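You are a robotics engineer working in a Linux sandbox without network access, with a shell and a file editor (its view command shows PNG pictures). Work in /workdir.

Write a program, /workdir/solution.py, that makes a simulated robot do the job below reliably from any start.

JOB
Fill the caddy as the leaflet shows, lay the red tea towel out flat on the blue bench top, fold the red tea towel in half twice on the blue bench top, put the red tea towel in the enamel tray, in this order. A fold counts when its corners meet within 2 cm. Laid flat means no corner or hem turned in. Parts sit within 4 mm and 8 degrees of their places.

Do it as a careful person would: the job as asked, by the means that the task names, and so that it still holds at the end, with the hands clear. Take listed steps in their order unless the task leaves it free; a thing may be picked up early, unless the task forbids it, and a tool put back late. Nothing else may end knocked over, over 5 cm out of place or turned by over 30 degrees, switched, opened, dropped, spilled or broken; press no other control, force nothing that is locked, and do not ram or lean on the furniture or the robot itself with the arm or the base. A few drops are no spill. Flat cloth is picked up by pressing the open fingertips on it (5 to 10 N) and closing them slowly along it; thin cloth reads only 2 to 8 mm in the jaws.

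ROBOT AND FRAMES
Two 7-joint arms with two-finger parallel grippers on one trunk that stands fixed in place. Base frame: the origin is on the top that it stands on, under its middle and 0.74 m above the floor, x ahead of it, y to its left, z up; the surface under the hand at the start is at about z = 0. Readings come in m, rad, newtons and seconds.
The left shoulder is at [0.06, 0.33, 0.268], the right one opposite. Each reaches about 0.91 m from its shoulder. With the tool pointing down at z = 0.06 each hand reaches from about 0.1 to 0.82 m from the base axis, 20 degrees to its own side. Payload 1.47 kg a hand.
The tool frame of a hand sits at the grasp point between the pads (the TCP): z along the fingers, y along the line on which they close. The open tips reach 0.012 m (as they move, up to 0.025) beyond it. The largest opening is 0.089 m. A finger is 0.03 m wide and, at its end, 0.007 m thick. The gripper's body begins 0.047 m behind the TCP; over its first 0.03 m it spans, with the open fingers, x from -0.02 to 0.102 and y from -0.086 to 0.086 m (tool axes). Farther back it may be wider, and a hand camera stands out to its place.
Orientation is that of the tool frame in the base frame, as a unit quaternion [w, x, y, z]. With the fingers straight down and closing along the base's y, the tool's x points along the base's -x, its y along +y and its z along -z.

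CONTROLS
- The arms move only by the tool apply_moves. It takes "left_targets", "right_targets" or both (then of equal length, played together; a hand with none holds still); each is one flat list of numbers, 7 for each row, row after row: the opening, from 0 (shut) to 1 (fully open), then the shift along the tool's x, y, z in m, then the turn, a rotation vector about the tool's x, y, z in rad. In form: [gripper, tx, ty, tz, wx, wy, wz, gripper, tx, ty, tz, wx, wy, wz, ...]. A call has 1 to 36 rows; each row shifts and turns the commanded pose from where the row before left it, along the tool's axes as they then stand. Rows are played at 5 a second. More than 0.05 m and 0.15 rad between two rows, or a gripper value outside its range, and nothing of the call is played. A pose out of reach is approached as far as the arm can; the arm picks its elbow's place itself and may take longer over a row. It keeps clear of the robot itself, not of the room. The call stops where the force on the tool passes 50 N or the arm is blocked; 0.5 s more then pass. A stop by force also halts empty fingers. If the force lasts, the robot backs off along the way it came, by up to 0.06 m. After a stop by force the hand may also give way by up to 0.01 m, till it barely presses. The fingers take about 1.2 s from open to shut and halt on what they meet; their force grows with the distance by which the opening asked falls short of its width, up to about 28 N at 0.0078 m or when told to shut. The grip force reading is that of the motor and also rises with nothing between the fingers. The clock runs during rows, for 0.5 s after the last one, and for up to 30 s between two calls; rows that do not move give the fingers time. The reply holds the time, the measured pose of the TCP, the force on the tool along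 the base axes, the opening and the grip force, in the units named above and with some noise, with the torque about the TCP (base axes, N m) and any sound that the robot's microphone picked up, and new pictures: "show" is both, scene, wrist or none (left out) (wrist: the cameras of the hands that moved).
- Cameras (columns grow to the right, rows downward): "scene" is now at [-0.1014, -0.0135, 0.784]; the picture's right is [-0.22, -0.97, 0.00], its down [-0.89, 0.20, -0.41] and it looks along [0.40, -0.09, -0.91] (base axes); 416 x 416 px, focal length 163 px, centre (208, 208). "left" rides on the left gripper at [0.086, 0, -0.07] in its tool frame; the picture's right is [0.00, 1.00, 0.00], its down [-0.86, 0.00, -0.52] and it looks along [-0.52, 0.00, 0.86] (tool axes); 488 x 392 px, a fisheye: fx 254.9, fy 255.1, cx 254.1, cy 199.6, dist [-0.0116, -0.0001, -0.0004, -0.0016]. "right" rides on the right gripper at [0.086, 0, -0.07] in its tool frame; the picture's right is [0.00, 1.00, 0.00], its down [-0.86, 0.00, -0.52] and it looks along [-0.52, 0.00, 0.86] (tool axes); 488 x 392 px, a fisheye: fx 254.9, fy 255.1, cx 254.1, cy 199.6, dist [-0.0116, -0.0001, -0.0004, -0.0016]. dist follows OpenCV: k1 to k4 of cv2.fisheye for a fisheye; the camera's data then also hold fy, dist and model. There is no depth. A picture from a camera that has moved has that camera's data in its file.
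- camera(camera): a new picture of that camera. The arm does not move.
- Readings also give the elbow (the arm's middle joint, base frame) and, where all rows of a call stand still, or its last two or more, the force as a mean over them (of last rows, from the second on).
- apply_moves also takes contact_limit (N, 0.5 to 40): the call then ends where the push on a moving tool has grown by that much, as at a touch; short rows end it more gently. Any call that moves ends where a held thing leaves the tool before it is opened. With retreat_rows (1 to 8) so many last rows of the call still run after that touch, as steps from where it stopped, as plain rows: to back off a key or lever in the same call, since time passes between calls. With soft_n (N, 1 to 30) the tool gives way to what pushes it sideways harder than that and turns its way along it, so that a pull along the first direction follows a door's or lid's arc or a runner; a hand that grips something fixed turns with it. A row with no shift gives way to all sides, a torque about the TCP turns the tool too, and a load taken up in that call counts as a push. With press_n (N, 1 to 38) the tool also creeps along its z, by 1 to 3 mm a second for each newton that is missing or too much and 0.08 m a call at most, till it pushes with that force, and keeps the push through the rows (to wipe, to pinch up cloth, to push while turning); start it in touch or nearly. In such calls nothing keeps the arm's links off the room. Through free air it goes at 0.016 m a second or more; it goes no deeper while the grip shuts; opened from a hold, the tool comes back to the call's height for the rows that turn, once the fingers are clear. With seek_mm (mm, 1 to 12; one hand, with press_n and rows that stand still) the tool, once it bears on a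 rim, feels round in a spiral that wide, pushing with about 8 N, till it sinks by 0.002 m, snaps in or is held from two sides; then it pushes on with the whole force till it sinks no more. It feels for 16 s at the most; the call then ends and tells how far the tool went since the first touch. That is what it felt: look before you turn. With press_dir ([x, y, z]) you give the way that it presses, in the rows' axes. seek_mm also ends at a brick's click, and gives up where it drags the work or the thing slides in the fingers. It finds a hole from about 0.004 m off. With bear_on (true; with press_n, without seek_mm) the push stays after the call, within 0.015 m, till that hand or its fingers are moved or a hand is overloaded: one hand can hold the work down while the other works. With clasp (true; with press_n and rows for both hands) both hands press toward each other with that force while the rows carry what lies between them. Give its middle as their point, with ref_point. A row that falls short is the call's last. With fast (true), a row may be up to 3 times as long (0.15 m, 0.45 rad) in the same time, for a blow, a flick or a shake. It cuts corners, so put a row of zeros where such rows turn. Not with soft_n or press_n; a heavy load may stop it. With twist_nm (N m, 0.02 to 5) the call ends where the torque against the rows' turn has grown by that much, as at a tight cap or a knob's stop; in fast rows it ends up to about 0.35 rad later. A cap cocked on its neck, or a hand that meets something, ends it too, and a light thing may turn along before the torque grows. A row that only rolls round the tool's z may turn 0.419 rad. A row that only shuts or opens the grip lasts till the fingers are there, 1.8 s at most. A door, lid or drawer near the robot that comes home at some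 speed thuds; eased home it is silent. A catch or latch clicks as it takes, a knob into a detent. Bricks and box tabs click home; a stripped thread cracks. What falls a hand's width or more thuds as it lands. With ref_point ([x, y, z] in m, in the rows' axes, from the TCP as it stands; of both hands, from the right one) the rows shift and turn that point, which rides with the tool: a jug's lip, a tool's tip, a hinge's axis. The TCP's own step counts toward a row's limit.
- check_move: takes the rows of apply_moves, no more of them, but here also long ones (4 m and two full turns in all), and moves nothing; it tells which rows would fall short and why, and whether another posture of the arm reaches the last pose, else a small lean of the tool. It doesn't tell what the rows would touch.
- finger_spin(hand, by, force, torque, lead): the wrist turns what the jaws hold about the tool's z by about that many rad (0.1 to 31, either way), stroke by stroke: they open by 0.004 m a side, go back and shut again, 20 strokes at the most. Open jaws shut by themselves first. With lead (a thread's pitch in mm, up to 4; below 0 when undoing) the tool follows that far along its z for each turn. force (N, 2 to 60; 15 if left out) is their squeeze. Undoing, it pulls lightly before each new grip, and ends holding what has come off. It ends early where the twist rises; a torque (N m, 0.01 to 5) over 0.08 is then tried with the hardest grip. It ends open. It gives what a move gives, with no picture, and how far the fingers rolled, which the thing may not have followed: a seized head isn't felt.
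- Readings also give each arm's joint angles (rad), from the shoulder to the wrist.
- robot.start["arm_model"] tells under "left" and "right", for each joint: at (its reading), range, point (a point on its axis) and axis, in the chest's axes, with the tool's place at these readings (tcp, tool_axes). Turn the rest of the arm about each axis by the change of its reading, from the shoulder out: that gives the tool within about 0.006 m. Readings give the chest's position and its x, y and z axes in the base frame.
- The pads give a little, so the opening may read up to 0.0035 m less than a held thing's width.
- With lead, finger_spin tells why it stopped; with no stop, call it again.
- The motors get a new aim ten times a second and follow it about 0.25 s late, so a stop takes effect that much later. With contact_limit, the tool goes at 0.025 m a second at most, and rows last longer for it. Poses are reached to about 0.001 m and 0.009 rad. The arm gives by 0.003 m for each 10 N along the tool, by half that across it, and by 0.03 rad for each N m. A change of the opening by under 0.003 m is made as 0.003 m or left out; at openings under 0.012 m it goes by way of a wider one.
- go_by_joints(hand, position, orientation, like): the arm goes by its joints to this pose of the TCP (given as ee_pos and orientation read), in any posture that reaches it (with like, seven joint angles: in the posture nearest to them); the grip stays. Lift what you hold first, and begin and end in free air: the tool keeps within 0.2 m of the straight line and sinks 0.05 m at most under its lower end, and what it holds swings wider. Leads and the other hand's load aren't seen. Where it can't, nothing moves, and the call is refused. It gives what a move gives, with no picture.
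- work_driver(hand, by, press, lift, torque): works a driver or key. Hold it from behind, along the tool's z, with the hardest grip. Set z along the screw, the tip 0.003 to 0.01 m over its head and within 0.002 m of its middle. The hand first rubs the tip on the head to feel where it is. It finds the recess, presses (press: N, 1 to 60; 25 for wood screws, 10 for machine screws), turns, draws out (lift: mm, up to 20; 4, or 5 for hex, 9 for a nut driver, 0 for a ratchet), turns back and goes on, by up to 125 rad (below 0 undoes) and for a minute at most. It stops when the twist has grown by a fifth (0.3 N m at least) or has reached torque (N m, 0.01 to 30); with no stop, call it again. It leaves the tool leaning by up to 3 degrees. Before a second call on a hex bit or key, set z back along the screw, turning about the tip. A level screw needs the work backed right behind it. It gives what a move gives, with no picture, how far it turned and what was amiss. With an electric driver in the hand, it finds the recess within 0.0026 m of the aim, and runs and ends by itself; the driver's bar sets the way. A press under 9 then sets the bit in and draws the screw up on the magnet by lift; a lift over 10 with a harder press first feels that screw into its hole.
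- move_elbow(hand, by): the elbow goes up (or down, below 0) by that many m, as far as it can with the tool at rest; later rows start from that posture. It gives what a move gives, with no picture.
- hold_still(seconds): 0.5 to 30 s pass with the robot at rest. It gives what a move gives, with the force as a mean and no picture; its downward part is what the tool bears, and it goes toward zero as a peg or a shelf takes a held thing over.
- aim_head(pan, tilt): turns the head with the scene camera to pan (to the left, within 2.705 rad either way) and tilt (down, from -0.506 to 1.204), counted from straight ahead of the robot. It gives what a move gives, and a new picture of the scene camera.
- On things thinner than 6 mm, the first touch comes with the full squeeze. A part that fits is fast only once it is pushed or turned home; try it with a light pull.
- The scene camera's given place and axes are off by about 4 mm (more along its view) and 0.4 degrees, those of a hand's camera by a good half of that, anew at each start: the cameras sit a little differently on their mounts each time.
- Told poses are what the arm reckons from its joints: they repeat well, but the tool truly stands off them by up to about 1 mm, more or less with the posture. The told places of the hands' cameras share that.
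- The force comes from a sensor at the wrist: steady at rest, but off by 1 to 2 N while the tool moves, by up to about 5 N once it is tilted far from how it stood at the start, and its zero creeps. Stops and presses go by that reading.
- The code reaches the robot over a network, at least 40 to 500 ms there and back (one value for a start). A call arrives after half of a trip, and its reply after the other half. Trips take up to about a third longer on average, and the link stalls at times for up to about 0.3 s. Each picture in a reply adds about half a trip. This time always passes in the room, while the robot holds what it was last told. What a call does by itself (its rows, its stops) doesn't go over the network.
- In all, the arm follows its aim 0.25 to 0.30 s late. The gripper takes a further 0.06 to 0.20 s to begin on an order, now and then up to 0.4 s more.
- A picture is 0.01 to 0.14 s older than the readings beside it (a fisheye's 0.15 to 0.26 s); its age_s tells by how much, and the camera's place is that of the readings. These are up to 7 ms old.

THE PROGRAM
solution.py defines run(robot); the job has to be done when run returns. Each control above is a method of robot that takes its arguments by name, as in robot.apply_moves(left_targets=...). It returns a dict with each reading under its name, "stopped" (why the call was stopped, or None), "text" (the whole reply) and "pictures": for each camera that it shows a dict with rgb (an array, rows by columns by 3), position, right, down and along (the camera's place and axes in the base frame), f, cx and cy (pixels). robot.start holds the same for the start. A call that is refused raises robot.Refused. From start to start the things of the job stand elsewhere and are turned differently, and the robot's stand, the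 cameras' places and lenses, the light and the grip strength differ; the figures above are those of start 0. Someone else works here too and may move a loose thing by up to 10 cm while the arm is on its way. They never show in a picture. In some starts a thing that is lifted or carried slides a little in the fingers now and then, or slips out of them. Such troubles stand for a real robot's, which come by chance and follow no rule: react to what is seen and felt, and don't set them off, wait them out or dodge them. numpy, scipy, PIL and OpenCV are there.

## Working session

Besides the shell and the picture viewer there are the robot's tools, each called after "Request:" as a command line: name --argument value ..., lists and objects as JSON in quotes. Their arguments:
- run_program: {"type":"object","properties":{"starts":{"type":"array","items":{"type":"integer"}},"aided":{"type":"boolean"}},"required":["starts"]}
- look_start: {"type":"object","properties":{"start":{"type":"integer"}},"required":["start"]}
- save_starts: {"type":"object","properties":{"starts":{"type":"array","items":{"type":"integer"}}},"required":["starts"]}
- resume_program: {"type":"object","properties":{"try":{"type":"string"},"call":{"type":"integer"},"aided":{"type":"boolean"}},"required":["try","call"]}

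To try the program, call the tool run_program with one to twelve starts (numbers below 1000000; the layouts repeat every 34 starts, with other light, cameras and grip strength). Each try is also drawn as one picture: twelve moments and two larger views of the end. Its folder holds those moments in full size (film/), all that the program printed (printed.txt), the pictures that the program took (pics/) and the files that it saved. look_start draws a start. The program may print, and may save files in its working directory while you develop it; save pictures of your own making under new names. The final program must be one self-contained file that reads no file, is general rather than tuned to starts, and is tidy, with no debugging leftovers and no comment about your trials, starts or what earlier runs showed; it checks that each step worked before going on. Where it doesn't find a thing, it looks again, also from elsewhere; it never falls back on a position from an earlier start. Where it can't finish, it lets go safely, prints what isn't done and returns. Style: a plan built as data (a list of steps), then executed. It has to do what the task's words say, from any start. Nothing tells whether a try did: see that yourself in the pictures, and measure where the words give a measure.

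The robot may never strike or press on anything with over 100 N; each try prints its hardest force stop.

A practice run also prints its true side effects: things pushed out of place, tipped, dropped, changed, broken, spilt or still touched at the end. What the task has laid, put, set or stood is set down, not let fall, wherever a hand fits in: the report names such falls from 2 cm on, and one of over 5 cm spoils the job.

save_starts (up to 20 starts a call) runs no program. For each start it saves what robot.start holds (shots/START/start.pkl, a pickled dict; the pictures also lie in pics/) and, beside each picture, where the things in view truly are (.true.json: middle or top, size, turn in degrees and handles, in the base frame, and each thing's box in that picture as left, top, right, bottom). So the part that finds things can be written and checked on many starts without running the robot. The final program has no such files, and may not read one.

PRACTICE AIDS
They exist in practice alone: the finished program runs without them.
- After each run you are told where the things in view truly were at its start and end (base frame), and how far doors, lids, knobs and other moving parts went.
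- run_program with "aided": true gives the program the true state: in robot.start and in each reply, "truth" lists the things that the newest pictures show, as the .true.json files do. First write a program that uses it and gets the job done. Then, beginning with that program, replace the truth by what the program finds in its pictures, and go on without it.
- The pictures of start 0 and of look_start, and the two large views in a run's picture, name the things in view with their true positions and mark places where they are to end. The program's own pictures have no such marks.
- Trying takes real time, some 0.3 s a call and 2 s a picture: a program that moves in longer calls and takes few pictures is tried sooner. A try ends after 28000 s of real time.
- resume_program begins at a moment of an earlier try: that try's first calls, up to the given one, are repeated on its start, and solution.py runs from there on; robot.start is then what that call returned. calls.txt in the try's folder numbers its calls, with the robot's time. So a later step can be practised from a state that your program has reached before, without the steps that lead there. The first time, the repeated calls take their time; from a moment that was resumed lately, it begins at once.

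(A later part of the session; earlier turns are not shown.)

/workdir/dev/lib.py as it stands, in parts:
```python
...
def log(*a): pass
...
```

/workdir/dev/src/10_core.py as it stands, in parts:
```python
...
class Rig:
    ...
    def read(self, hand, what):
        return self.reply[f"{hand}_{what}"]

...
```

Request:
run_program --starts '[6,14,17,33,54,53,50,57,55,51,3,10]' --aided true

```text
start 6: the program ran to its end; ended at 184 s after 109 calls; force stops 0; side effects: none; picture: runs/060_start6/film.png
truly, at the start (base frame, m): sauce caddy middle [0.489, -0.563, 0.017], turned 93.0 degrees; tomato sauce bottle middle [0.322, -0.533, 0.065], turned 14.0 degrees; mustard bottle middle [0.385, -0.569, 0.065], turned 88.0 degrees; relish bottle middle [0.344, -0.417, 0.065], turned -19.0 degrees; salt pot middle [0.267, -0.712, 0.035], turned -92.0 degrees; pepper pot middle [0.355, -0.724, 0.035], turned 61.0 degrees; herb pot middle [0.385, -0.648, 0.035], turned 36.0 degrees; red tea towel middle [0.398, -0.201, 0.003], its own corners [[0.471, -0.161, 0.002], [0.216, 0.004, 0.004], [0.387, -0.227, 0.002], [0.575, -0.407, 0.003]], 72% lying open; blue bench top top [0.24, -0.2, 0.0], turned 90.0 degrees; towel tray top [0.395, 0.145, 0.004], turned 90.0 degrees; leaflet middle [0.113, -0.644, 0.133], turned 85.0 degrees; enamel tray middle [0.395, 0.145, 0.015], turned 90.0 degrees
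truly, at the end (base frame, m): sauce caddy middle [0.488, -0.563, 0.017], turned 93.0 degrees; tomato sauce bottle middle [0.46, -0.629, 0.073], turned 13.0 degrees; mustard bottle middle [0.456, -0.565, 0.073], turned 78.0 degrees; relish bottle middle [0.453, -0.502, 0.073], turned -24.0 degrees; salt pot middle [0.524, -0.625, 0.043], turned -93.0 degrees; pepper pot middle [0.521, -0.563, 0.043], turned 64.0 degrees; herb pot middle [0.515, -0.499, 0.043], turned 173.0 degrees; red tea towel middle [0.398, -0.201, 0.003], its own corners [[0.471, -0.161, 0.002], [0.216, 0.004, 0.004], [0.387, -0.227, 0.002], [0.575, -0.407, 0.003]], 72% lying open; blue bench top top [0.24, -0.2, 0.0], turned 90.0 degrees; towel tray top [0.395, 0.145, 0.004], turned 90.0 degrees; enamel tray middle [0.395, 0.145, 0.015], turned 90.0 degrees; leaflet middle [0.113, -0.644, 0.133], turned 85.0 degrees

start 14: the program ran to its end; ended at 140 s after 87 calls; force stops 0; side effects: none; picture: runs/060_start14/film.png
truly, at the start (base frame, m): sauce caddy middle [0.488, -0.777, 0.017], turned 93.0 degrees; tomato sauce bottle middle [0.279, -0.578, 0.065], turned -60.0 degrees; mustard bottle middle [0.377, -0.597, 0.065], turned -60.0 degrees; relish bottle middle [0.531, -0.562, 0.065], turned 30.0 degrees; salt pot middle [0.315, -0.742, 0.035], turned 73.0 degrees; pepper pot middle [0.486, -0.629, 0.035], turned 134.0 degrees; herb pot middle [0.235, -0.682, 0.035], turned -152.0 degrees; red tea towel middle [0.371, -0.292, 0.003], its own corners [[0.444, -0.251, 0.002], [0.187, -0.088, 0.005], [0.358, -0.317, 0.002], [0.55, -0.496, 0.004]], 72% lying open; blue bench top top [0.24, -0.3, 0.0], turned 90.0 degrees; towel tray top [0.395, 0.045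, 0.004], turned 90.0 degrees; leaflet middle [0.057, -0.686, 0.133], turned 83.0 degrees; enamel tray middle [0.395, 0.045, 0.015], turned 90.0 degrees
truly, at the end (base frame, m): sauce caddy middle [0.488, -0.777, 0.017], turned 93.0 degrees; tomato sauce bottle middle [0.463, -0.842, 0.073], turned -56.0 degrees; mustard bottle middle [0.459, -0.778, 0.073], turned -56.0 degrees; relish bottle middle [0.456, -0.717, 0.073], turned 34.0 degrees; salt pot middle [0.524, -0.837, 0.043], turned 77.0 degrees; pepper pot middle [0.52, -0.776, 0.043], turned 123.0 degrees; herb pot middle [0.515, -0.713, 0.043], turned -148.0 degrees; red tea towel middle [0.371, -0.292, 0.003], its own corners [[0.444, -0.251, 0.002], [0.187, -0.088, 0.005], [0.358, -0.317, 0.002], [0.55, -0.496, 0.004]], 72% lying open; blue bench top top [0.24, -0.3, 0.0], turned 90.0 degrees; towel tray top [0.395, 0.045, 0.004], turned 90.0 degrees; enamel tray middle [0.395, 0.045, 0.015], turned 90.0 degrees

start 17: the program ran to its end; ended at 195 s after 101 calls; force stops 0; side effects: none; picture: runs/060_start17/film.png
truly, at the start (base frame, m): sauce caddy middle [0.491, -0.7, 0.017], turned 91.0 degrees; tomato sauce bottle middle [0.237, -0.473, 0.065], turned 1.0 degrees; mustard bottle middle [0.316, -0.602, 0.065], turned -119.0 degrees; relish bottle middle [0.221, -0.671, 0.065], turned 163.0 degrees; salt pot middle [0.287, -0.844, 0.035], turned 158.0 degrees; pepper pot middle [0.347, -0.791, 0.035], turned -107.0 degrees; herb pot middle [0.311, -0.69, 0.035], turned 20.0 degrees; red tea towel middle [0.389, -0.313, 0.003], its own corners [[0.463, -0.278, 0.002], [0.221, -0.096, 0.004], [0.375, -0.337, 0.002], [0.552, -0.53, 0.004]], 72% lying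 open; blue bench top top [0.24, -0.3, 0.0], turned 90.0 degrees; towel tray top [0.395, 0.045, 0.004], turned 90.0 degrees; enamel tray middle [0.395, 0.045, 0.015], turned 90.0 degrees; leaflet middle [0.033, -0.635, 0.133], turned 82.0 degrees
truly, at the end (base frame, m): sauce caddy middle [0.493, -0.699, 0.017], turned 90.0 degrees; tomato sauce bottle middle [0.462, -0.763, 0.073], turned 0.0 degrees; mustard bottle middle [0.463, -0.699, 0.073], turned -120.0 degrees; relish bottle middle [0.464, -0.635, 0.073], turned 162.0 degrees; salt pot middle [0.527, -0.761, 0.043], turned 158.0 degrees; pepper pot middle [0.525, -0.699, 0.043], turned -77.0 degrees; herb pot middle [0.527, -0.635, 0.043], turned 22.0 degrees; red tea towel middle [0.389, -0.313, 0.003], its own corners [[0.463, -0.278, 0.002], [0.221, -0.096, 0.004], [0.375, -0.337, 0.002], [0.552, -0.53, 0.004]], 72% lying open; blue bench top top [0.24, -0.3, 0.0], turned 90.0 degrees; towel tray top [0.395, 0.045, 0.004], turned 90.0 degrees; enamel tray middle [0.395, 0.045, 0.015], turned 90.0 degrees

start 33: the program ran to its end; ended at 134 s after 86 calls; force stops 0; side effects: none; picture: runs/060_start33/film.png
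truly, at the start (base frame, m): sauce caddy middle [0.447, -0.584, 0.017], turned -82.0 degrees; tomato sauce bottle middle [0.321, -0.472, 0.065], turned 178.0 degrees; mustard bottle middle [0.151, -0.745, 0.065], turned 73.0 degrees; relish bottle middle [0.19, -0.51, 0.065], turned 12.0 degrees; salt pot middle [0.336, -0.675, 0.035], turned -154.0 degrees; pepper pot middle [0.329, -0.77, 0.035], turned 120.0 degrees; herb pot middle [0.304, -0.558, 0.035], turned -167.0 degrees; red tea towel middle [0.334, -0.239, 0.003], its own corners [[0.406, -0.197, 0.002], [0.146, -0.04, 0.005], [0.322, -0.265, 0.002], [0.517, -0.44, 0.004]], 72% lying open; blue bench top top [0.19, -0.25, 0.0], turned 90.0 degrees; towel tray top [0.345, 0.095, 0.004], turned 90.0 degrees; leaflet middle [-0.013, -0.648, 0.133], turned 96.0 degrees; enamel tray middle [0.345, 0.095, 0.015], turned 90.0 degrees
truly, at the end (base frame, m): sauce caddy middle [0.447, -0.584, 0.017], turned -82.0 degrees; tomato sauce bottle middle [0.469, -0.519, 0.073], turned 171.0 degrees; mustard bottle middle [0.478, -0.579, 0.073], turned 81.0 degrees; relish bottle middle [0.487, -0.643, 0.073], turned 4.0 degrees; salt pot middle [0.405, -0.525, 0.043], turned -176.0 degrees; pepper pot middle [0.417, -0.587, 0.043], turned 97.0 degrees; herb pot middle [0.423, -0.65, 0.043], turned 170.0 degrees; red tea towel middle [0.334, -0.239, 0.003], its own corners [[0.406, -0.197, 0.002], [0.146, -0.04, 0.005], [0.322, -0.265, 0.002], [0.517, -0.44, 0.004]], 72% lying open; blue bench top top [0.19, -0.25, 0.0], turned 90.0 degrees; towel tray top [0.345, 0.095, 0.004], turned 90.0 degrees; enamel tray middle [0.345, 0.095, 0.015], turned 90.0 degrees; leaflet middle [-0.013, -0.648, 0.133], turned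 96.0 degrees

start 54: the program ran to its end; ended at 193 s after 89 calls; force stops 0; side effects: none; picture: runs/060_start54/film.png
truly, at the start (base frame, m): sauce caddy middle [0.511, -0.697, 0.017], turned 85.0 degrees; tomato sauce bottle middle [0.308, -0.579, 0.065], turned 18.0 degrees; mustard bottle middle [0.347, -0.801, 0.065], turned 18.0 degrees; relish bottle middle [0.31, -0.718, 0.065], turned -4.0 degrees; salt pot middle [0.386, -0.68, 0.035], turned -44.0 degrees; pepper pot middle [0.303, -0.489, 0.035], turned 77.0 degrees; herb pot middle [0.213, -0.644, 0.035], turned 69.0 degrees; red tea towel middle [0.415, -0.304, 0.003], its own corners [[0.486, -0.263, 0.002], [0.228, -0.104, 0.005], [0.404, -0.329, 0.002], [0.597, -0.506, 0.004]], 72% lying open; blue bench top top [0.24, -0.3, 0.0], turned 90.0 degrees; towel tray top [0.395, 0.045, 0.004], turned 90.0 degrees; enamel tray middle [0.395, 0.045, 0.015], turned 90.0 degrees; leaflet middle [0.044, -0.647, 0.133], turned 85.0 degrees
truly, at the end (base frame, m): sauce caddy middle [0.516, -0.695, 0.017], turned 83.0 degrees; tomato sauce bottle middle [0.48, -0.755, 0.073], turned 12.0 degrees; mustard bottle middle [0.485, -0.692, 0.073], turned 12.0 degrees; relish bottle middle [0.494, -0.628, 0.073], turned 3.0 degrees; salt pot middle [0.542, -0.761, 0.043], turned -110.0 degrees; pepper pot middle [0.547, -0.699, 0.043], turned 72.0 degrees; herb pot middle [0.554, -0.638, 0.043], turned 64.0 degrees; red tea towel middle [0.415, -0.304, 0.003], its own corners [[0.486, -0.263, 0.002], [0.228, -0.104, 0.005], [0.404, -0.329, 0.002], [0.597, -0.506, 0.004]], 72% lying open; blue bench top top [0.24, -0.3, 0.0], turned 90.0 degrees; towel tray top [0.395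, 0.045, 0.004], turned 90.0 degrees; enamel tray middle [0.395, 0.045, 0.015], turned 90.0 degrees

start 53: the program ran to its end; ended at 310 s after 145 calls; force stops 0; side effects: none; picture: runs/060_start53/film.png
truly, at the start (base frame, m): sauce caddy middle [0.495, -0.703, 0.017], turned -94.0 degrees; tomato sauce bottle middle [0.136, -0.453, 0.065], turned 166.0 degrees; mustard bottle middle [0.255, -0.672, 0.065], turned 27.0 degrees; relish bottle middle [0.213, -0.467, 0.065], turned -10.0 degrees; salt pot middle [0.258, -0.746, 0.035], turned -152.0 degrees; pepper pot middle [0.363, -0.583, 0.035], turned -119.0 degrees; herb pot middle [0.291, -0.809, 0.035], turned -113.0 degrees; red tea towel middle [0.397, -0.291, 0.003], its own corners [[0.467, -0.248, 0.002], [0.205, -0.096, 0.004], [0.386, -0.317, 0.002], [0.584, -0.488, 0.003]], 73% lying open; blue bench top top [0.24, -0.3, 0.0], turned 90.0 degrees; towel tray top [0.395, 0.045, 0.004], turned 90.0 degrees; leaflet middle [0.08, -0.741, 0.133], turned 84.0 degrees; enamel tray middle [0.395, 0.045, 0.015], turned 90.0 degrees
truly, at the end (base frame, m): sauce caddy middle [0.493, -0.718, 0.017], turned -95.0 degrees; tomato sauce bottle middle [0.529, -0.66, 0.073], turned -104.0 degrees; mustard bottle middle [0.523, -0.72, 0.073], turned 22.0 degrees; relish bottle middle [0.518, -0.783, 0.073], turned 31.0 degrees; salt pot middle [0.466, -0.653, 0.043], turned -83.0 degrees; pepper pot middle [0.459, -0.715, 0.043], turned -64.0 degrees; herb pot middle [0.454, -0.779, 0.043], turned -43.0 degrees; red tea towel middle [0.397, -0.291, 0.003], its own corners [[0.467, -0.248, 0.002], [0.205, -0.096, 0.004], [0.386, -0.317, 0.002], [0.584, -0.488, 0.003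]], 73% lying open; blue bench top top [0.24, -0.3, 0.0], turned 90.0 degrees; towel tray top [0.395, 0.045, 0.004], turned 90.0 degrees; enamel tray middle [0.395, 0.045, 0.015], turned 90.0 degrees; leaflet middle [0.08, -0.741, 0.133], turned 84.0 degrees

start 50: the program ran to its end; ended at 163 s after 87 calls; force stops 0; side effects: none; picture: runs/060_start50/film.png
truly, at the start (base frame, m): sauce caddy middle [0.514, -0.582, 0.017], turned 87.0 degrees; tomato sauce bottle middle [0.371, -0.592, 0.065], turned -136.0 degrees; mustard bottle middle [0.226, -0.561, 0.065], turned 146.0 degrees; relish bottle middle [0.236, -0.711, 0.065], turned -11.0 degrees; salt pot middle [0.29, -0.388, 0.035], turned -108.0 degrees; pepper pot middle [0.366, -0.426, 0.035], turned 4.0 degrees; herb pot middle [0.31, -0.456, 0.035], turned -61.0 degrees; red tea towel middle [0.394, -0.225, 0.003], its own corners [[0.463, -0.18, 0.002], [0.196, -0.036, 0.004], [0.383, -0.251, 0.002], [0.587, -0.416, 0.004]], 72% lying open; blue bench top top [0.24, -0.2, 0.0], turned 90.0 degrees; towel tray top [0.395, 0.145, 0.004], turned 90.0 degrees; leaflet middle [0.066, -0.636, 0.133], turned 93.0 degrees; enamel tray middle [0.395, 0.145, 0.015], turned 90.0 degrees
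truly, at the end (base frame, m): sauce caddy middle [0.515, -0.58, 0.017], turned 85.0 degrees; tomato sauce bottle middle [0.48, -0.642, 0.073], turned -140.0 degrees; mustard bottle middle [0.485, -0.579, 0.073], turned 147.0 degrees; relish bottle middle [0.49, -0.515, 0.073], turned -15.0 degrees; salt pot middle [0.542, -0.647, 0.043], turned -113.0 degrees; pepper pot middle [0.547, -0.584, 0.043], turned 2.0 degrees; herb pot middle [0.551, -0.522, 0.043], turned -122.0 degrees; red tea towel middle [0.394, -0.225, 0.003], its own corners [[0.463, -0.18, 0.002], [0.196, -0.036, 0.004], [0.383, -0.251, 0.002], [0.587, -0.416, 0.004]], 72% lying open; blue bench top top [0.24, -0.2, 0.0], turned 90.0 degrees; towel tray top [0.395, 0.145, 0.004], turned 90.0 degrees; enamel tray middle [0.395, 0.145, 0.015], turned 90.0 degrees

start 57: the program ran to its end; ended at 167 s after 86 calls; force stops 0; side effects: none; picture: runs/060_start57/film.png
truly, at the start (base frame, m): sauce caddy middle [0.453, -0.595, 0.017], turned 93.0 degrees; tomato sauce bottle middle [0.202, -0.586, 0.065], turned -147.0 degrees; mustard bottle middle [0.161, -0.73, 0.065], turned 142.0 degrees; relish bottle middle [0.291, -0.811, 0.065], turned -20.0 degrees; salt pot middle [0.171, -0.481, 0.035], turned -77.0 degrees; pepper pot middle [0.322, -0.703, 0.035], turned -148.0 degrees; herb pot middle [0.313, -0.601, 0.035], turned 117.0 degrees; red tea towel middle [0.367, -0.245, 0.003], its own corners [[0.44, -0.205, 0.002], [0.185, -0.039, 0.004], [0.356, -0.27, 0.002], [0.544, -0.451, 0.003]], 72% lying open; blue bench top top [0.19, -0.25, 0.0], turned 90.0 degrees; towel tray top [0.345, 0.095, 0.004], turned 90.0 degrees; leaflet middle [0.009, -0.67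, 0.133], turned 93.0 degrees; enamel tray middle [0.345, 0.095, 0.015], turned 90.0 degrees
truly, at the end (base frame, m): sauce caddy middle [0.453, -0.595, 0.017], turned 93.0 degrees; tomato sauce bottle middle [0.425, -0.66, 0.073], turned -145.0 degrees; mustard bottle middle [0.421, -0.598, 0.073], turned 145.0 degrees; relish bottle middle [0.419, -0.535, 0.073], turned -19.0 degrees; salt pot middle [0.488, -0.655, 0.043], turned -59.0 degrees; pepper pot middle [0.486, -0.592, 0.043], turned -130.0 degrees; herb pot middle [0.482, -0.529, 0.043], turned -180.0 degrees; red tea towel middle [0.367, -0.245, 0.003], its own corners [[0.44, -0.205, 0.002], [0.185, -0.039, 0.004], [0.356, -0.27, 0.002], [0.544, -0.451, 0.003]], 72% lying open; blue bench top top [0.19, -0.25, 0.0], turned 90.0 degrees; towel tray top [0.345, 0.095, 0.004], turned 90.0 degrees; enamel tray middle [0.345, 0.095, 0.015], turned 90.0 degrees

start 55: the program ran to its end; ended at 161 s after 87 calls; force stops 0; side effects: none; picture: runs/060_start55/film.png
truly, at the start (base frame, m): sauce caddy middle [0.466, -0.78, 0.017], turned -93.0 degrees; tomato sauce bottle middle [0.505, -0.594, 0.065], turned -110.0 degrees; mustard bottle middle [0.344, -0.734, 0.065], turned 107.0 degrees; relish bottle middle [0.265, -0.634, 0.065], turned 17.0 degrees; salt pot middle [0.159, -0.756, 0.035], turned 46.0 degrees; pepper pot middle [0.375, -0.51, 0.035], turned -128.0 degrees; herb pot middle [0.276, -0.779, 0.035], turned 43.0 degrees; red tea towel middle [0.356, -0.284, 0.003], its own corners [[0.428, -0.244, 0.002], [0.171, -0.082, 0.004], [0.344, -0.31, 0.002], [0.536, -0.488, 0.004]], 72% lying open; blue bench top top [0.24, -0.3, 0.0], turned 90.0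 degrees; towel tray top [0.395, 0.045, 0.004], turned 90.0 degrees; leaflet middle [0.007, -0.717, 0.133], turned 91.0 degrees; enamel tray middle [0.395, 0.045, 0.015], turned 90.0 degrees
truly, at the end (base frame, m): sauce caddy middle [0.466, -0.779, 0.017], turned -93.0 degrees; tomato sauce bottle middle [0.5, -0.717, 0.073], turned -115.0 degrees; mustard bottle middle [0.497, -0.78, 0.073], turned 104.0 degrees; relish bottle middle [0.492, -0.842, 0.073], turned 10.0 degrees; salt pot middle [0.436, -0.714, 0.043], turned 102.0 degrees; pepper pot middle [0.432, -0.779, 0.043], turned -71.0 degrees; herb pot middle [0.429, -0.841, 0.043], turned 115.0 degrees; red tea towel middle [0.356, -0.284, 0.003], its own corners [[0.428, -0.244, 0.002], [0.171, -0.082, 0.004], [0.344, -0.31, 0.002], [0.536, -0.488, 0.004]], 72% lying open; blue bench top top [0.24, -0.3, 0.0], turned 90.0 degrees; towel tray top [0.395, 0.045, 0.004], turned 90.0 degrees; enamel tray middle [0.395, 0.045, 0.015], turned 90.0 degrees; leaflet middle [0.007, -0.717, 0.133], turned 91.0 degrees

start 51: the program ran to its end; ended at 168 s after 97 calls; force stops 0; side effects: none; picture: runs/060_start51/film.png
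truly, at the start (base frame, m): sauce caddy middle [0.491, -0.7, 0.017], turned 91.0 degrees; tomato sauce bottle middle [0.237, -0.474, 0.065], turned 1.0 degrees; mustard bottle middle [0.316, -0.602, 0.065], turned -119.0 degrees; relish bottle middle [0.221, -0.671, 0.065], turned 163.0 degrees; salt pot middle [0.287, -0.844, 0.035], turned 158.0 degrees; pepper pot middle [0.347, -0.791, 0.035], turned -107.0 degrees; herb pot middle [0.311, -0.69, 0.035], turned 20.0 degrees; red tea towel middle [0.389, -0.313, 0.003], its own corners [[0.463, -0.278, 0.002], [0.221, -0.096, 0.004], [0.375, -0.337, 0.002], [0.552, -0.53, 0.004]], 72% lying open; blue bench top top [0.24, -0.3, 0.0], turned 90.0 degrees; towel tray top [0.395, 0.045, 0.004], turned 90.0 degrees; leaflet middle [0.033, -0.635, 0.133], turned 82.0 degrees; enamel tray middle [0.395, 0.045, 0.015], turned 90.0 degrees
truly, at the end (base frame, m): sauce caddy middle [0.491, -0.7, 0.017], turned 91.0 degrees; tomato sauce bottle middle [0.462, -0.763, 0.073], turned 7.0 degrees; mustard bottle middle [0.461, -0.7, 0.073], turned -117.0 degrees; relish bottle middle [0.459, -0.639, 0.073], turned 164.0 degrees; salt pot middle [0.525, -0.763, 0.043], turned 159.0 degrees; pepper pot middle [0.524, -0.701, 0.043], turned -78.0 degrees; herb pot middle [0.523, -0.637, 0.043], turned 25.0 degrees; red tea towel middle [0.389, -0.313, 0.003], its own corners [[0.463, -0.278, 0.002], [0.221, -0.096, 0.004], [0.375, -0.337, 0.002], [0.552, -0.53, 0.004]], 72% lying open; blue bench top top [0.24, -0.3, 0.0], turned 90.0 degrees; towel tray top [0.395, 0.045, 0.004], turned 90.0 degrees; enamel tray middle [0.395, 0.045, 0.015], turned 90.0 degrees

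start 3: the program ran to its end; ended at 182 s after 86 calls; force stops 0; side effects: none; picture: runs/060_start3/film.png
truly, at the start (base frame, m): sauce caddy middle [0.506, -0.653, 0.017], turned 86.0 degrees; tomato sauce bottle middle [0.224, -0.671, 0.065], turned -95.0 degrees; mustard bottle middle [0.308, -0.792, 0.065], turned -123.0 degrees; relish bottle middle [0.15, -0.44, 0.065], turned -43.0 degrees; salt pot middle [0.212, -0.778, 0.035], turned -10.0 degrees; pepper pot middle [0.39, -0.646, 0.035], turned -39.0 degrees; herb pot middle [0.352, -0.578, 0.035], turned -52.0 degrees; red tea towel middle [0.331, -0.295, 0.003], its own corners [[0.404, -0.256, 0.002], [0.152, -0.087, 0.004], [0.318, -0.319, 0.002], [0.505, -0.503, 0.004]], 72% lying open; blue bench top top [0.24, -0.3, 0.0], turned 90.0 degrees; towel tray top [0.395, 0.045, 0.004], turned 90.0 degrees; leaflet middle [0.017, -0.722, 0.133], turned 94.0 degrees; enamel tray middle [0.395, 0.045, 0.015], turned 90.0 degrees
truly, at the end (base frame, m): sauce caddy middle [0.506, -0.653, 0.017], turned 86.0 degrees; tomato sauce bottle middle [0.47, -0.714, 0.073], turned -100.0 degrees; mustard bottle middle [0.476, -0.651, 0.073], turned -127.0 degrees; relish bottle middle [0.48, -0.588, 0.073], turned -48.0 degrees; salt pot middle [0.533, -0.717, 0.043], turned -13.0 degrees; pepper pot middle [0.537, -0.655, 0.043], turned 93.0 degrees; herb pot middle [0.543, -0.592, 0.043], turned -86.0 degrees; red tea towel middle [0.331, -0.295, 0.003], its own corners [[0.404, -0.256, 0.002], [0.152, -0.087, 0.004], [0.318, -0.319, 0.002], [0.505, -0.503, 0.004]], 72% lying open; blue bench top top [0.24, -0.3, 0.0], turned 90.0 degrees; towel tray top [0.395, 0.045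, 0.004], turned 90.0 degrees; enamel tray middle [0.395, 0.045, 0.015], turned 90.0 degrees

start 10: the program ran to its end; ended at 154 s after 87 calls; force stops 0; side effects: none; picture: runs/060_start10/film.png
truly, at the start (base frame, m): sauce caddy middle [0.507, -0.657, 0.017], turned 86.0 degrees; tomato sauce bottle middle [0.329, -0.558, 0.065], turned 68.0 degrees; mustard bottle middle [0.271, -0.733, 0.065], turned -35.0 degrees; relish bottle middle [0.343, -0.643, 0.065], turned 32.0 degrees; salt pot middle [0.296, -0.863, 0.035], turned 66.0 degrees; pepper pot middle [0.41, -0.801, 0.035], turned -124.0 degrees; herb pot middle [0.174, -0.47, 0.035], turned 104.0 degrees; red tea towel middle [0.353, -0.288, 0.003], its own corners [[0.425, -0.248, 0.002], [0.171, -0.084, 0.004], [0.341, -0.314, 0.002], [0.531, -0.494, 0.004]], 72% lying open; blue bench top top [0.24, -0.3, 0.0], turned 90.0 degrees; towel tray top [0.395, 0.045, 0.004], turned 90.0 degrees; leaflet middle [0.095, -0.765, 0.133], turned 87.0 degrees; enamel tray middle [0.395, 0.045, 0.015], turned 90.0 degrees
truly, at the end (base frame, m): sauce caddy middle [0.508, -0.659, 0.017], turned 86.0 degrees; tomato sauce bottle middle [0.473, -0.721, 0.073], turned 64.0 degrees; mustard bottle middle [0.479, -0.657, 0.073], turned -39.0 degrees; relish bottle middle [0.483, -0.594, 0.073], turned 27.0 degrees; salt pot middle [0.535, -0.725, 0.043], turned 63.0 degrees; pepper pot middle [0.541, -0.662, 0.043], turned -128.0 degrees; herb pot middle [0.545, -0.598, 0.043], turned 114.0 degrees; red tea towel middle [0.353, -0.288, 0.003], its own corners [[0.425, -0.248, 0.002], [0.171, -0.084, 0.004], [0.341, -0.314, 0.002], [0.531, -0.494, 0.004]], 72% lying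 open; blue bench top top [0.24, -0.3, 0.0], turned 90.0 degrees; towel tray top [0.395, 0.045, 0.004], turned 90.0 degrees; enamel tray middle [0.395, 0.045, 0.015], turned 90.0 degrees; leaflet middle [0.095, -0.765, 0.133], turned 87.0 degrees
```

```bash
cd /workdir && for s in 6 14 17 33 54 53 50 57 55 51 3 10; do echo "== $s: seeks $(grep -c 'DEPTH.* 9$' runs/060_start$s/log.txt)/$(grep -c 'DEPTH.*None' runs/060_start$s/log.txt) SEATED $(grep SEATED runs/060_start$s/log.txt | awk '{printf "%s ",$2}') STILL $(grep STILL runs/060_start$s/log.txt | awk '{printf "%s/%s ",$2,$3}')"; grep -E "TROUBLE|CRASH|leant|REFUSED" runs/060_start$s/log.txt | cut -c1-150; done; grep -E "^(grasp|STILL|    err|OVER|DEPTH|SEATED|TROUBLE)|>>" runs/060_start53/log.txt | cut -c1-170 | head -70
```

```text
== 6: seeks 1/0 SEATED 0.15 0.54 0.53 0.14 0.15 0.18  STILL 0.44/2.7 0.44/3.1 0.58/3.4 0.45/0.6 0.59/2.7 0.52/2.6 0.63/0.9 
TROUBLE stopped in row 5 (right hand): the held thing left the tool; the commanded pose is now the measured one
TROUBLE LYING
== 14: seeks 1/0 SEATED 0.07 0.54 0.49 0.15 0.13 0.16  STILL 0.49/0.6 0.59/1.0 0.47/1.9 0.55/2.3 0.55/2.0 0.72/0.9 
== 17: seeks 1/0 SEATED 0.14 0.55 0.51 0.15 0.12 0.24  STILL 0.42/0.4 0.50/3.0 0.54/1.9 0.45/1.3 0.52/2.6 0.61/1.6 0.76/2.0 
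TROUBLE stopped in row 5 (right hand): the held thing left the tool; the commanded pose is now the measured one
== 33: seeks 0/0 SEATED 0.22 0.51 0.54 0.16 0.17 0.34  STILL 0.43/2.2 0.54/2.6 0.63/3.7 0.67/1.4 0.64/2.2 0.42/3.9 
== 54: seeks 3/0 SEATED 0.27 0.60 0.67 0.17 0.16 0.33  STILL 0.42/2.0 0.65/3.2 0.48/1.6 0.47/0.6 0.66/1.5 0.53/1.7 
== 53: seeks 1/0 SEATED 0.30 0.61 0.26 0.14 0.17 0.16  STILL 0.66/1.7 0.62/1.1 0.70/2.2 0.60/6.8 0.55/6.4 0.57/6.5 0.58/6.8 0.57/8.0 0.64/4.5 0.67/1.1 0.74/1.4 
TROUBLE the herb pot is not where it was
TROUBLE the herb pot is not where it was
TROUBLE the herb pot is not where it was
TROUBLE the herb pot is not where it was
TROUBLE the herb pot is not where it was
== 50: seeks 1/0 SEATED 0.13 0.53 0.54 0.16 0.14 0.20  STILL 0.48/1.5 0.53/2.4 0.50/1.2 0.50/2.2 0.50/2.2 0.75/1.9 
== 57: seeks 0/0 SEATED 0.21 0.58 0.58 0.15 0.15 0.21  STILL 0.39/2.0 0.66/1.9 0.46/1.2 0.64/1.2 0.43/0.4 0.70/1.7 
== 55: seeks 0/0 SEATED 0.32 0.56 0.63 0.16 0.15 0.28  STILL 0.56/1.4 0.79/2.5 0.68/2.9 0.65/1.3 0.60/3.1 0.64/2.1 
== 51: seeks 0/0 SEATED 0.20 0.53 0.57 0.16 0.15 0.25  STILL 0.45/2.2 0.60/3.0 0.48/2.3 0.63/0.9 0.53/0.8 0.50/6.6 0.66/2.5 
TROUBLE the salt pot is not where it was
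== 3: seeks 0/0 SEATED 0.16 0.56 0.58 0.17 0.15 0.32  STILL 0.65/2.7 0.62/2.5 0.53/1.5 0.64/0.7 0.44/1.1 0.67/0.7 
== 10: seeks 1/0 SEATED 0.14 0.53 0.61 0.14 0.14 0.24  STILL 0.43/2.1 0.61/1.8 0.51/0.7 0.69/0.1 0.49/0.9 0.75/0.7 
grasp yaw 45 lean 10 room 0.017
STILL 0.66 1.7 err [-1.2 -1.2  0. ] tilt 0
    err [-0.3 -2.6  0. ] tilt 0 err [-0.2 -2.6  0. ] tilt 0
OVER [ 0.2 -1.4]
  >> stopped in row 6 (right hand): the force on the tool changed by as much as was asked; the commanded pose now lies on the row's line, as far along as the tool got
DEPTH 0.0079 4
SEATED 0.30 err [-1.3 -1.7  0. ] tilt 0
grasp yaw 90 lean 0 room 0.047
STILL 0.62 1.1 err [-0.3 -1.2  0. ] tilt 0
    err [ 0.6 -1.5  0. ] tilt 0 err [ 0.7 -1.5  0. ] tilt 0
OVER [ 0.4 -0.1]
  >> stopped in row 6 (right hand): the force on the tool changed by as much as was asked; the commanded pose now lies on the row's line, as far along as the tool got
DEPTH 0.0089 4
SEATED 0.61 err [-0.1 -1.3  0. ] tilt 0
grasp yaw 0 lean 25 room 0.011
STILL 0.70 2.2 err [-2.3 -0.8  0. ] tilt 0
    err [-0.8 -0.8  0. ] tilt 0 err [-0.2 -0.4  0. ] tilt 0
OVER [-0.2 -0.2]
  >> stopped in row 4 (right hand): the force on the tool changed by as much as was asked; the commanded pose now lies on the row's line, as far along as the tool got
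DEPTH 0.0309 4
  >> the right tool went since the first touch: [0.0011, -0.0068, -0.0015]
DEPTH 0.0082 9
SEATED 0.26 err [ 0.5 16.1  0. ] tilt 0
grasp yaw 105 lean 0 room 0.032
STILL 0.60 6.8 err [-0.7  1.3  0. ] tilt 0
TROUBLE the herb pot is not where it was
grasp yaw 105 lean 0 room 0.032
STILL 0.55 6.4 err [0.7 0.8 0. ] tilt 0
TROUBLE the herb pot is not where it was
grasp yaw 105 lean 0 room 0.032
STILL 0.57 6.5 err [-0.4  0.4  0. ] tilt 0
TROUBLE the herb pot is not where it was
grasp yaw 105 lean 0 room 0.032
STILL 0.58 6.8 err [0.7 0.7 0. ] tilt 0
TROUBLE the herb pot is not where it was
grasp yaw 105 lean 0 room 0.032
STILL 0.57 8.0 err [-1.   1.1  0. ] tilt 0
TROUBLE the herb pot is not where it was
grasp yaw 105 lean 0 room 0.032
STILL 0.64 4.5 err [ 1.5 -0.3  0. ] tilt 0
    err [ 1.4 -0.5  0. ] tilt 0 err [ 1.8 -4.8  0. ] tilt 0
OVER [-0.4  0.1]
  >> stopped in row 6 (right hand): the force on the tool changed by as much as was asked; the commanded pose now lies on the row's line, as far along as the tool got
DEPTH 0.0078 4
SEATED 0.14 err [1.8 0.7 0. ] tilt 0
grasp yaw 120 lean 0 room 0.057
STILL 0.67 1.1 err [ 1.  -1.8  0. ] tilt 0
    err [ 1.6 -1.2  0. ] tilt 0 err [ 1.5 -0.9  0. ] tilt 0
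OVER [ 0.  -0.1]
  >> stopped in row 6 (right hand): the force on the tool changed by as much as was asked; the commanded pose now lies on the row's line, as far along as the tool got
DEPTH 0.0085 4
SEATED 0.17 err [ 2.2 -0.9  0. ] tilt 0
grasp yaw 105 lean 0 room 0.056
STILL 0.74 1.4 err [ 1.8 -2.5  0. ] tilt 0
    err [ 1.7 -2.1  0. ] tilt 0 err [ 1.8 -1.1  0. ] tilt 0
OVER [0.6 0.5]
  >> stopped in row 6 (right hand): the force on the tool changed by as much as was asked; the commanded pose now lies on the row's line, as far along as the tool got
DEPTH 0.0077 4
SEATED 0.16 err [1.2 0.1 0. ] tilt 0
```

```bash
cd /workdir && grep -B6 -A22 "TROUBLE stopped" runs/060_start6/log.txt | grep -v "pic \|go_by" | cut -c1-200; grep -A12 "TROUBLE LYING" runs/060_start6/log.txt | grep FOUND | cut -c1-200;  grep -B3 -A14 "TROUBLE stopped" runs/060_start17/log.txt | grep -v "pic \|go_by" | cut -c1-200; grep -h "first touch" runs/060_*/log.txt; cat > /tmp/a.py <<'E'
exec(open('/workdir/dev/lib.py').read())
import collections
for run in sorted(glob.glob('runs/060_*')):
    L=open(run+'/log.txt').read().split('\n')
    print(run[-2:],' '.join('%.2f'%float(l.split('float64(')[1].split(')')[0]) if 'float64' in l else 'None' for l in L if l.startswith('FOUND'))[:150])
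E
python3 /tmp/a.py
```

```text
STILL 0.44 2.7 err [1.  1.4 0. ] tilt 0
    err [-1.3  0.8  0. ] tilt 0 err [-1.6  0.5  0. ] tilt 0
  #12 apply r [0.3425, -0.4163, 0.0868] F [-0.5, 0.1, -0.1] w 0.0621 0.1 t 23.4 elb [ 0.02 -0.32  0.56]
  #13 apply r [0.3433, -0.4165, 0.0868] F [-0.5, 0.2, 0.4] w 0.0416 23.3 t 24.8 elb [ 0.02 -0.32  0.56]
  >> stopped in row 5 (right hand): the held thing left the tool; the commanded pose is now the measured one
  #14 apply r [0.3428, -0.4164, 0.1937] F [-0.8, 0.4, 0.3] w 0.0 2.1 t 26.1 elb [-0.05 -0.29  0.54]
TROUBLE stopped in row 5 (right hand): the held thing left the tool; the commanded pose is now the measured one
  #15 apply r [0.3429, -0.4164, 0.1935] F [-0.1, 0.3, 0.3] w 0.0504 0.1 t 27.7 elb [-0.05 -0.29  0.54]
  #16 apply r [0.3423, -0.4158, 0.3293] F [-0.4, -0.5, 0.3] w 0.0504 0.1 t 29.1 elb [-0.06 -0.29  0.53]
FOUND relish bottle Found(foot=array([ 0.4475, -0.5889,  0.021 ]), axis=array([-0.0312,  0.9995,  0.    ]), score=np.float64(0.5392903489630451)) err [ 100.4 -107.9  -44. ] tilt 0
FOUND mustard bottle Found(foot=array([ 0.3828, -0.5704,  0.    ]), axis=array([0., 0., 1.]), score=np.float64(0.7307214180792924)) err [-2.2 -1.4  0. ] tilt 0
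FOUND tomato sauce bottle Found(foot=array([ 0.3216, -0.532 ,  0.    ]), axis=array([0., 0., 1.]), score=np.float64(0.7098998208110309)) err [-0.4  1.   0. ] tilt 0
FOUND herb pot Found(foot=array([ 0.3821, -0.647 ,  0.    ]), axis=array([0., 0., 1.]), score=np.float64(0.7300089005653909)) err [-2.9  1.   0. ] tilt 0
FOUND pepper pot Found(foot=array([ 0.3522, -0.7223,  0.    ]), axis=array([0., 0., 1.]), score=np.float64(0.6946379994691466)) err [-2.8  1.7  0. ] tilt 0
FOUND salt pot Found(foot=array([ 0.2669, -0.7112,  0.    ]), axis=array([0., 0., 1.]), score=np.float64(0.8394050046580829)) err [-0.1  0.8  0. ] tilt 0
TROUBLE LYING
  #23 apply r [0.4001, -0.5201, 0.3001] F [-0.1, 0.2, 0.4] w 0.0504 0.1 t 42.4 elb [ 0.03 -0.31  0.56]
  #24 apply r [0.4001, -0.5201, 0.3295] F [-0.6, 0.1, -0.2] w 0.0504 0.1 t 43.1 elb [ 0.03 -0.31  0.56]
FOUND relish bottle Found(foot=array([ 0.3463, -0.4157,  0.    ]), axis=array([0., 0., 1.]), score=np.float64(0.7405007709365724)) err [1.3 0.3 0. ] tilt 0
FOUND mustard bottle Found(foot=array([ 0.3856, -0.57  ,  0.    ]), axis=array([0., 0., 1.]), score=np.float64(0.7513665045329504)) err [ 0.6 -1.   0. ] tilt 0
FOUND tomato sauce bottle Found(foot=array([ 0.3222, -0.5331,  0.    ]), axis=array([0., 0., 1.]), score=np.float64(0.7158211886274393)) err [ 0.2 -0.1  0. ] tilt 0
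FOUND herb pot Found(foot=array([ 0.3829, -0.6459,  0.    ]), axis=array([0., 0., 1.]), score=np.float64(0.6033895477019935)) err [-2.1  2.1  0. ] tilt 0
  #13 apply r [0.22, -0.6684, 0.0866] F [0.2, 0.0, 0.3] w 0.0416 27.5 t 27.8 elb [ 0.07 -0.36  0.56]
  >> stopped in row 5 (right hand): the held thing left the tool; the commanded pose is now the measured one
  #14 apply r [0.2196, -0.6676, 0.1912] F [0.0, 0.0, -0.1] w 0.0048 1.4 t 29.3 elb [ 0.04 -0.3   0.56]
TROUBLE stopped in row 5 (right hand): the held thing left the tool; the commanded pose is now the measured one
  #15 apply r [0.2196, -0.6678, 0.1913] F [0.1, -0.1, 0.1] w 0.0493 0.0 t 30.9 elb [ 0.04 -0.3   0.56]
  #16 apply r [0.2193, -0.6676, 0.3309] F [0.4, 0.0, -0.1] w 0.0493 0.1 t 32.4 elb [ 0.03 -0.28  0.56]
FOUND relish bottle Found(foot=array([ 0.2184, -0.6668,  0.    ]), axis=array([0., 0., 1.]), score=np.float64(0.785331280333276)) err [-1.6  3.2  0. ] tilt 0
FOUND mustard bottle Found(foot=array([ 0.3145, -0.6006,  0.    ]), axis=array([0., 0., 1.]), score=np.float64(0.8138974576851981)) err [-1.5  1.4  0. ] tilt 0
FOUND tomato sauce bottle Found(foot=array([ 0.2369, -0.4709,  0.    ]), axis=array([0., 0., 1.]), score=np.float64(0.8218793971135239)) err [-0.1  2.1  0. ] tilt 0
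FOUND herb pot Found(foot=array([ 0.3086, -0.6881,  0.    ]), axis=array([0., 0., 1.]), score=np.float64(0.7699647058191953)) err [-2.4  1.9  0. ] tilt 0
FOUND pepper pot Found(foot=array([ 0.345 , -0.7887,  0.    ]), axis=array([0., 0., 1.]), score=np.float64(0.7067923874290784)) err [-2.   2.3  0. ] tilt 0
FOUND salt pot Found(foot=array([ 0.2869, -0.8417,  0.    ]), axis=array([0., 0., 1.]), score=np.float64(0.8875680379049637)) err [-0.1  2.3  0. ] tilt 0
  >> the right tool went since the first touch: [-0.0015, -0.0015, 0.0]
  >> the right tool went since the first touch: [0.0, 0.0006, -0.0233]
  >> the right tool went since the first touch: [-0.0001, -0.0008, -0.0002]
  >> the right tool went since the first touch: [0.0, -0.0002, 0.0001]
  >> the right tool went since the first touch: [0.0011, -0.0068, -0.0015]
  >> the right tool went since the first touch: [-0.0005, -0.0002, 0.0002]
  >> the right tool went since the first touch: [-0.0002, -0.0005, 0.0]
  >> the right tool went since the first touch: [-0.0008, 0.0015, -0.0247]
  >> the right tool went since the first touch: [-0.0027, -0.0021, -0.0258]
10 0.67 0.85 0.78 0.81 0.85 0.88
14 0.70 0.80 0.75 0.69 0.76 0.70
17 0.76 0.81 0.79 0.75 0.82 0.88 0.79 0.81 0.82 0.77 0.71 0.89
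t3 0.81 0.85 0.81 0.79 0.71 0.77
33 0.78 0.79 0.80 0.81 0.81 0.75
50 0.78 0.84 0.72 0.86 0.73 0.85
51 0.75 0.83 0.85 0.77 0.83 0.81 0.86
53 0.84 0.84 0.79 0.87 0.75 0.74 0.83 0.80 0.90 0.88 0.77 0.88 0.84 0.80 0.91 0.88 0.76 0.87 0.84 0.82 0.89
54 0.72 0.85 0.77 0.78 0.57 0.64
55 0.77 0.88 0.75 0.59 0.76 0.87
57 0.73 0.84 0.80 0.80 0.80 0.86
t6 0.76 0.77 0.72 0.63 0.80 0.83 0.54 0.73 0.71 0.73 0.69 0.84 0.74 0.75 0.72 0.60 0.80 0.81
```

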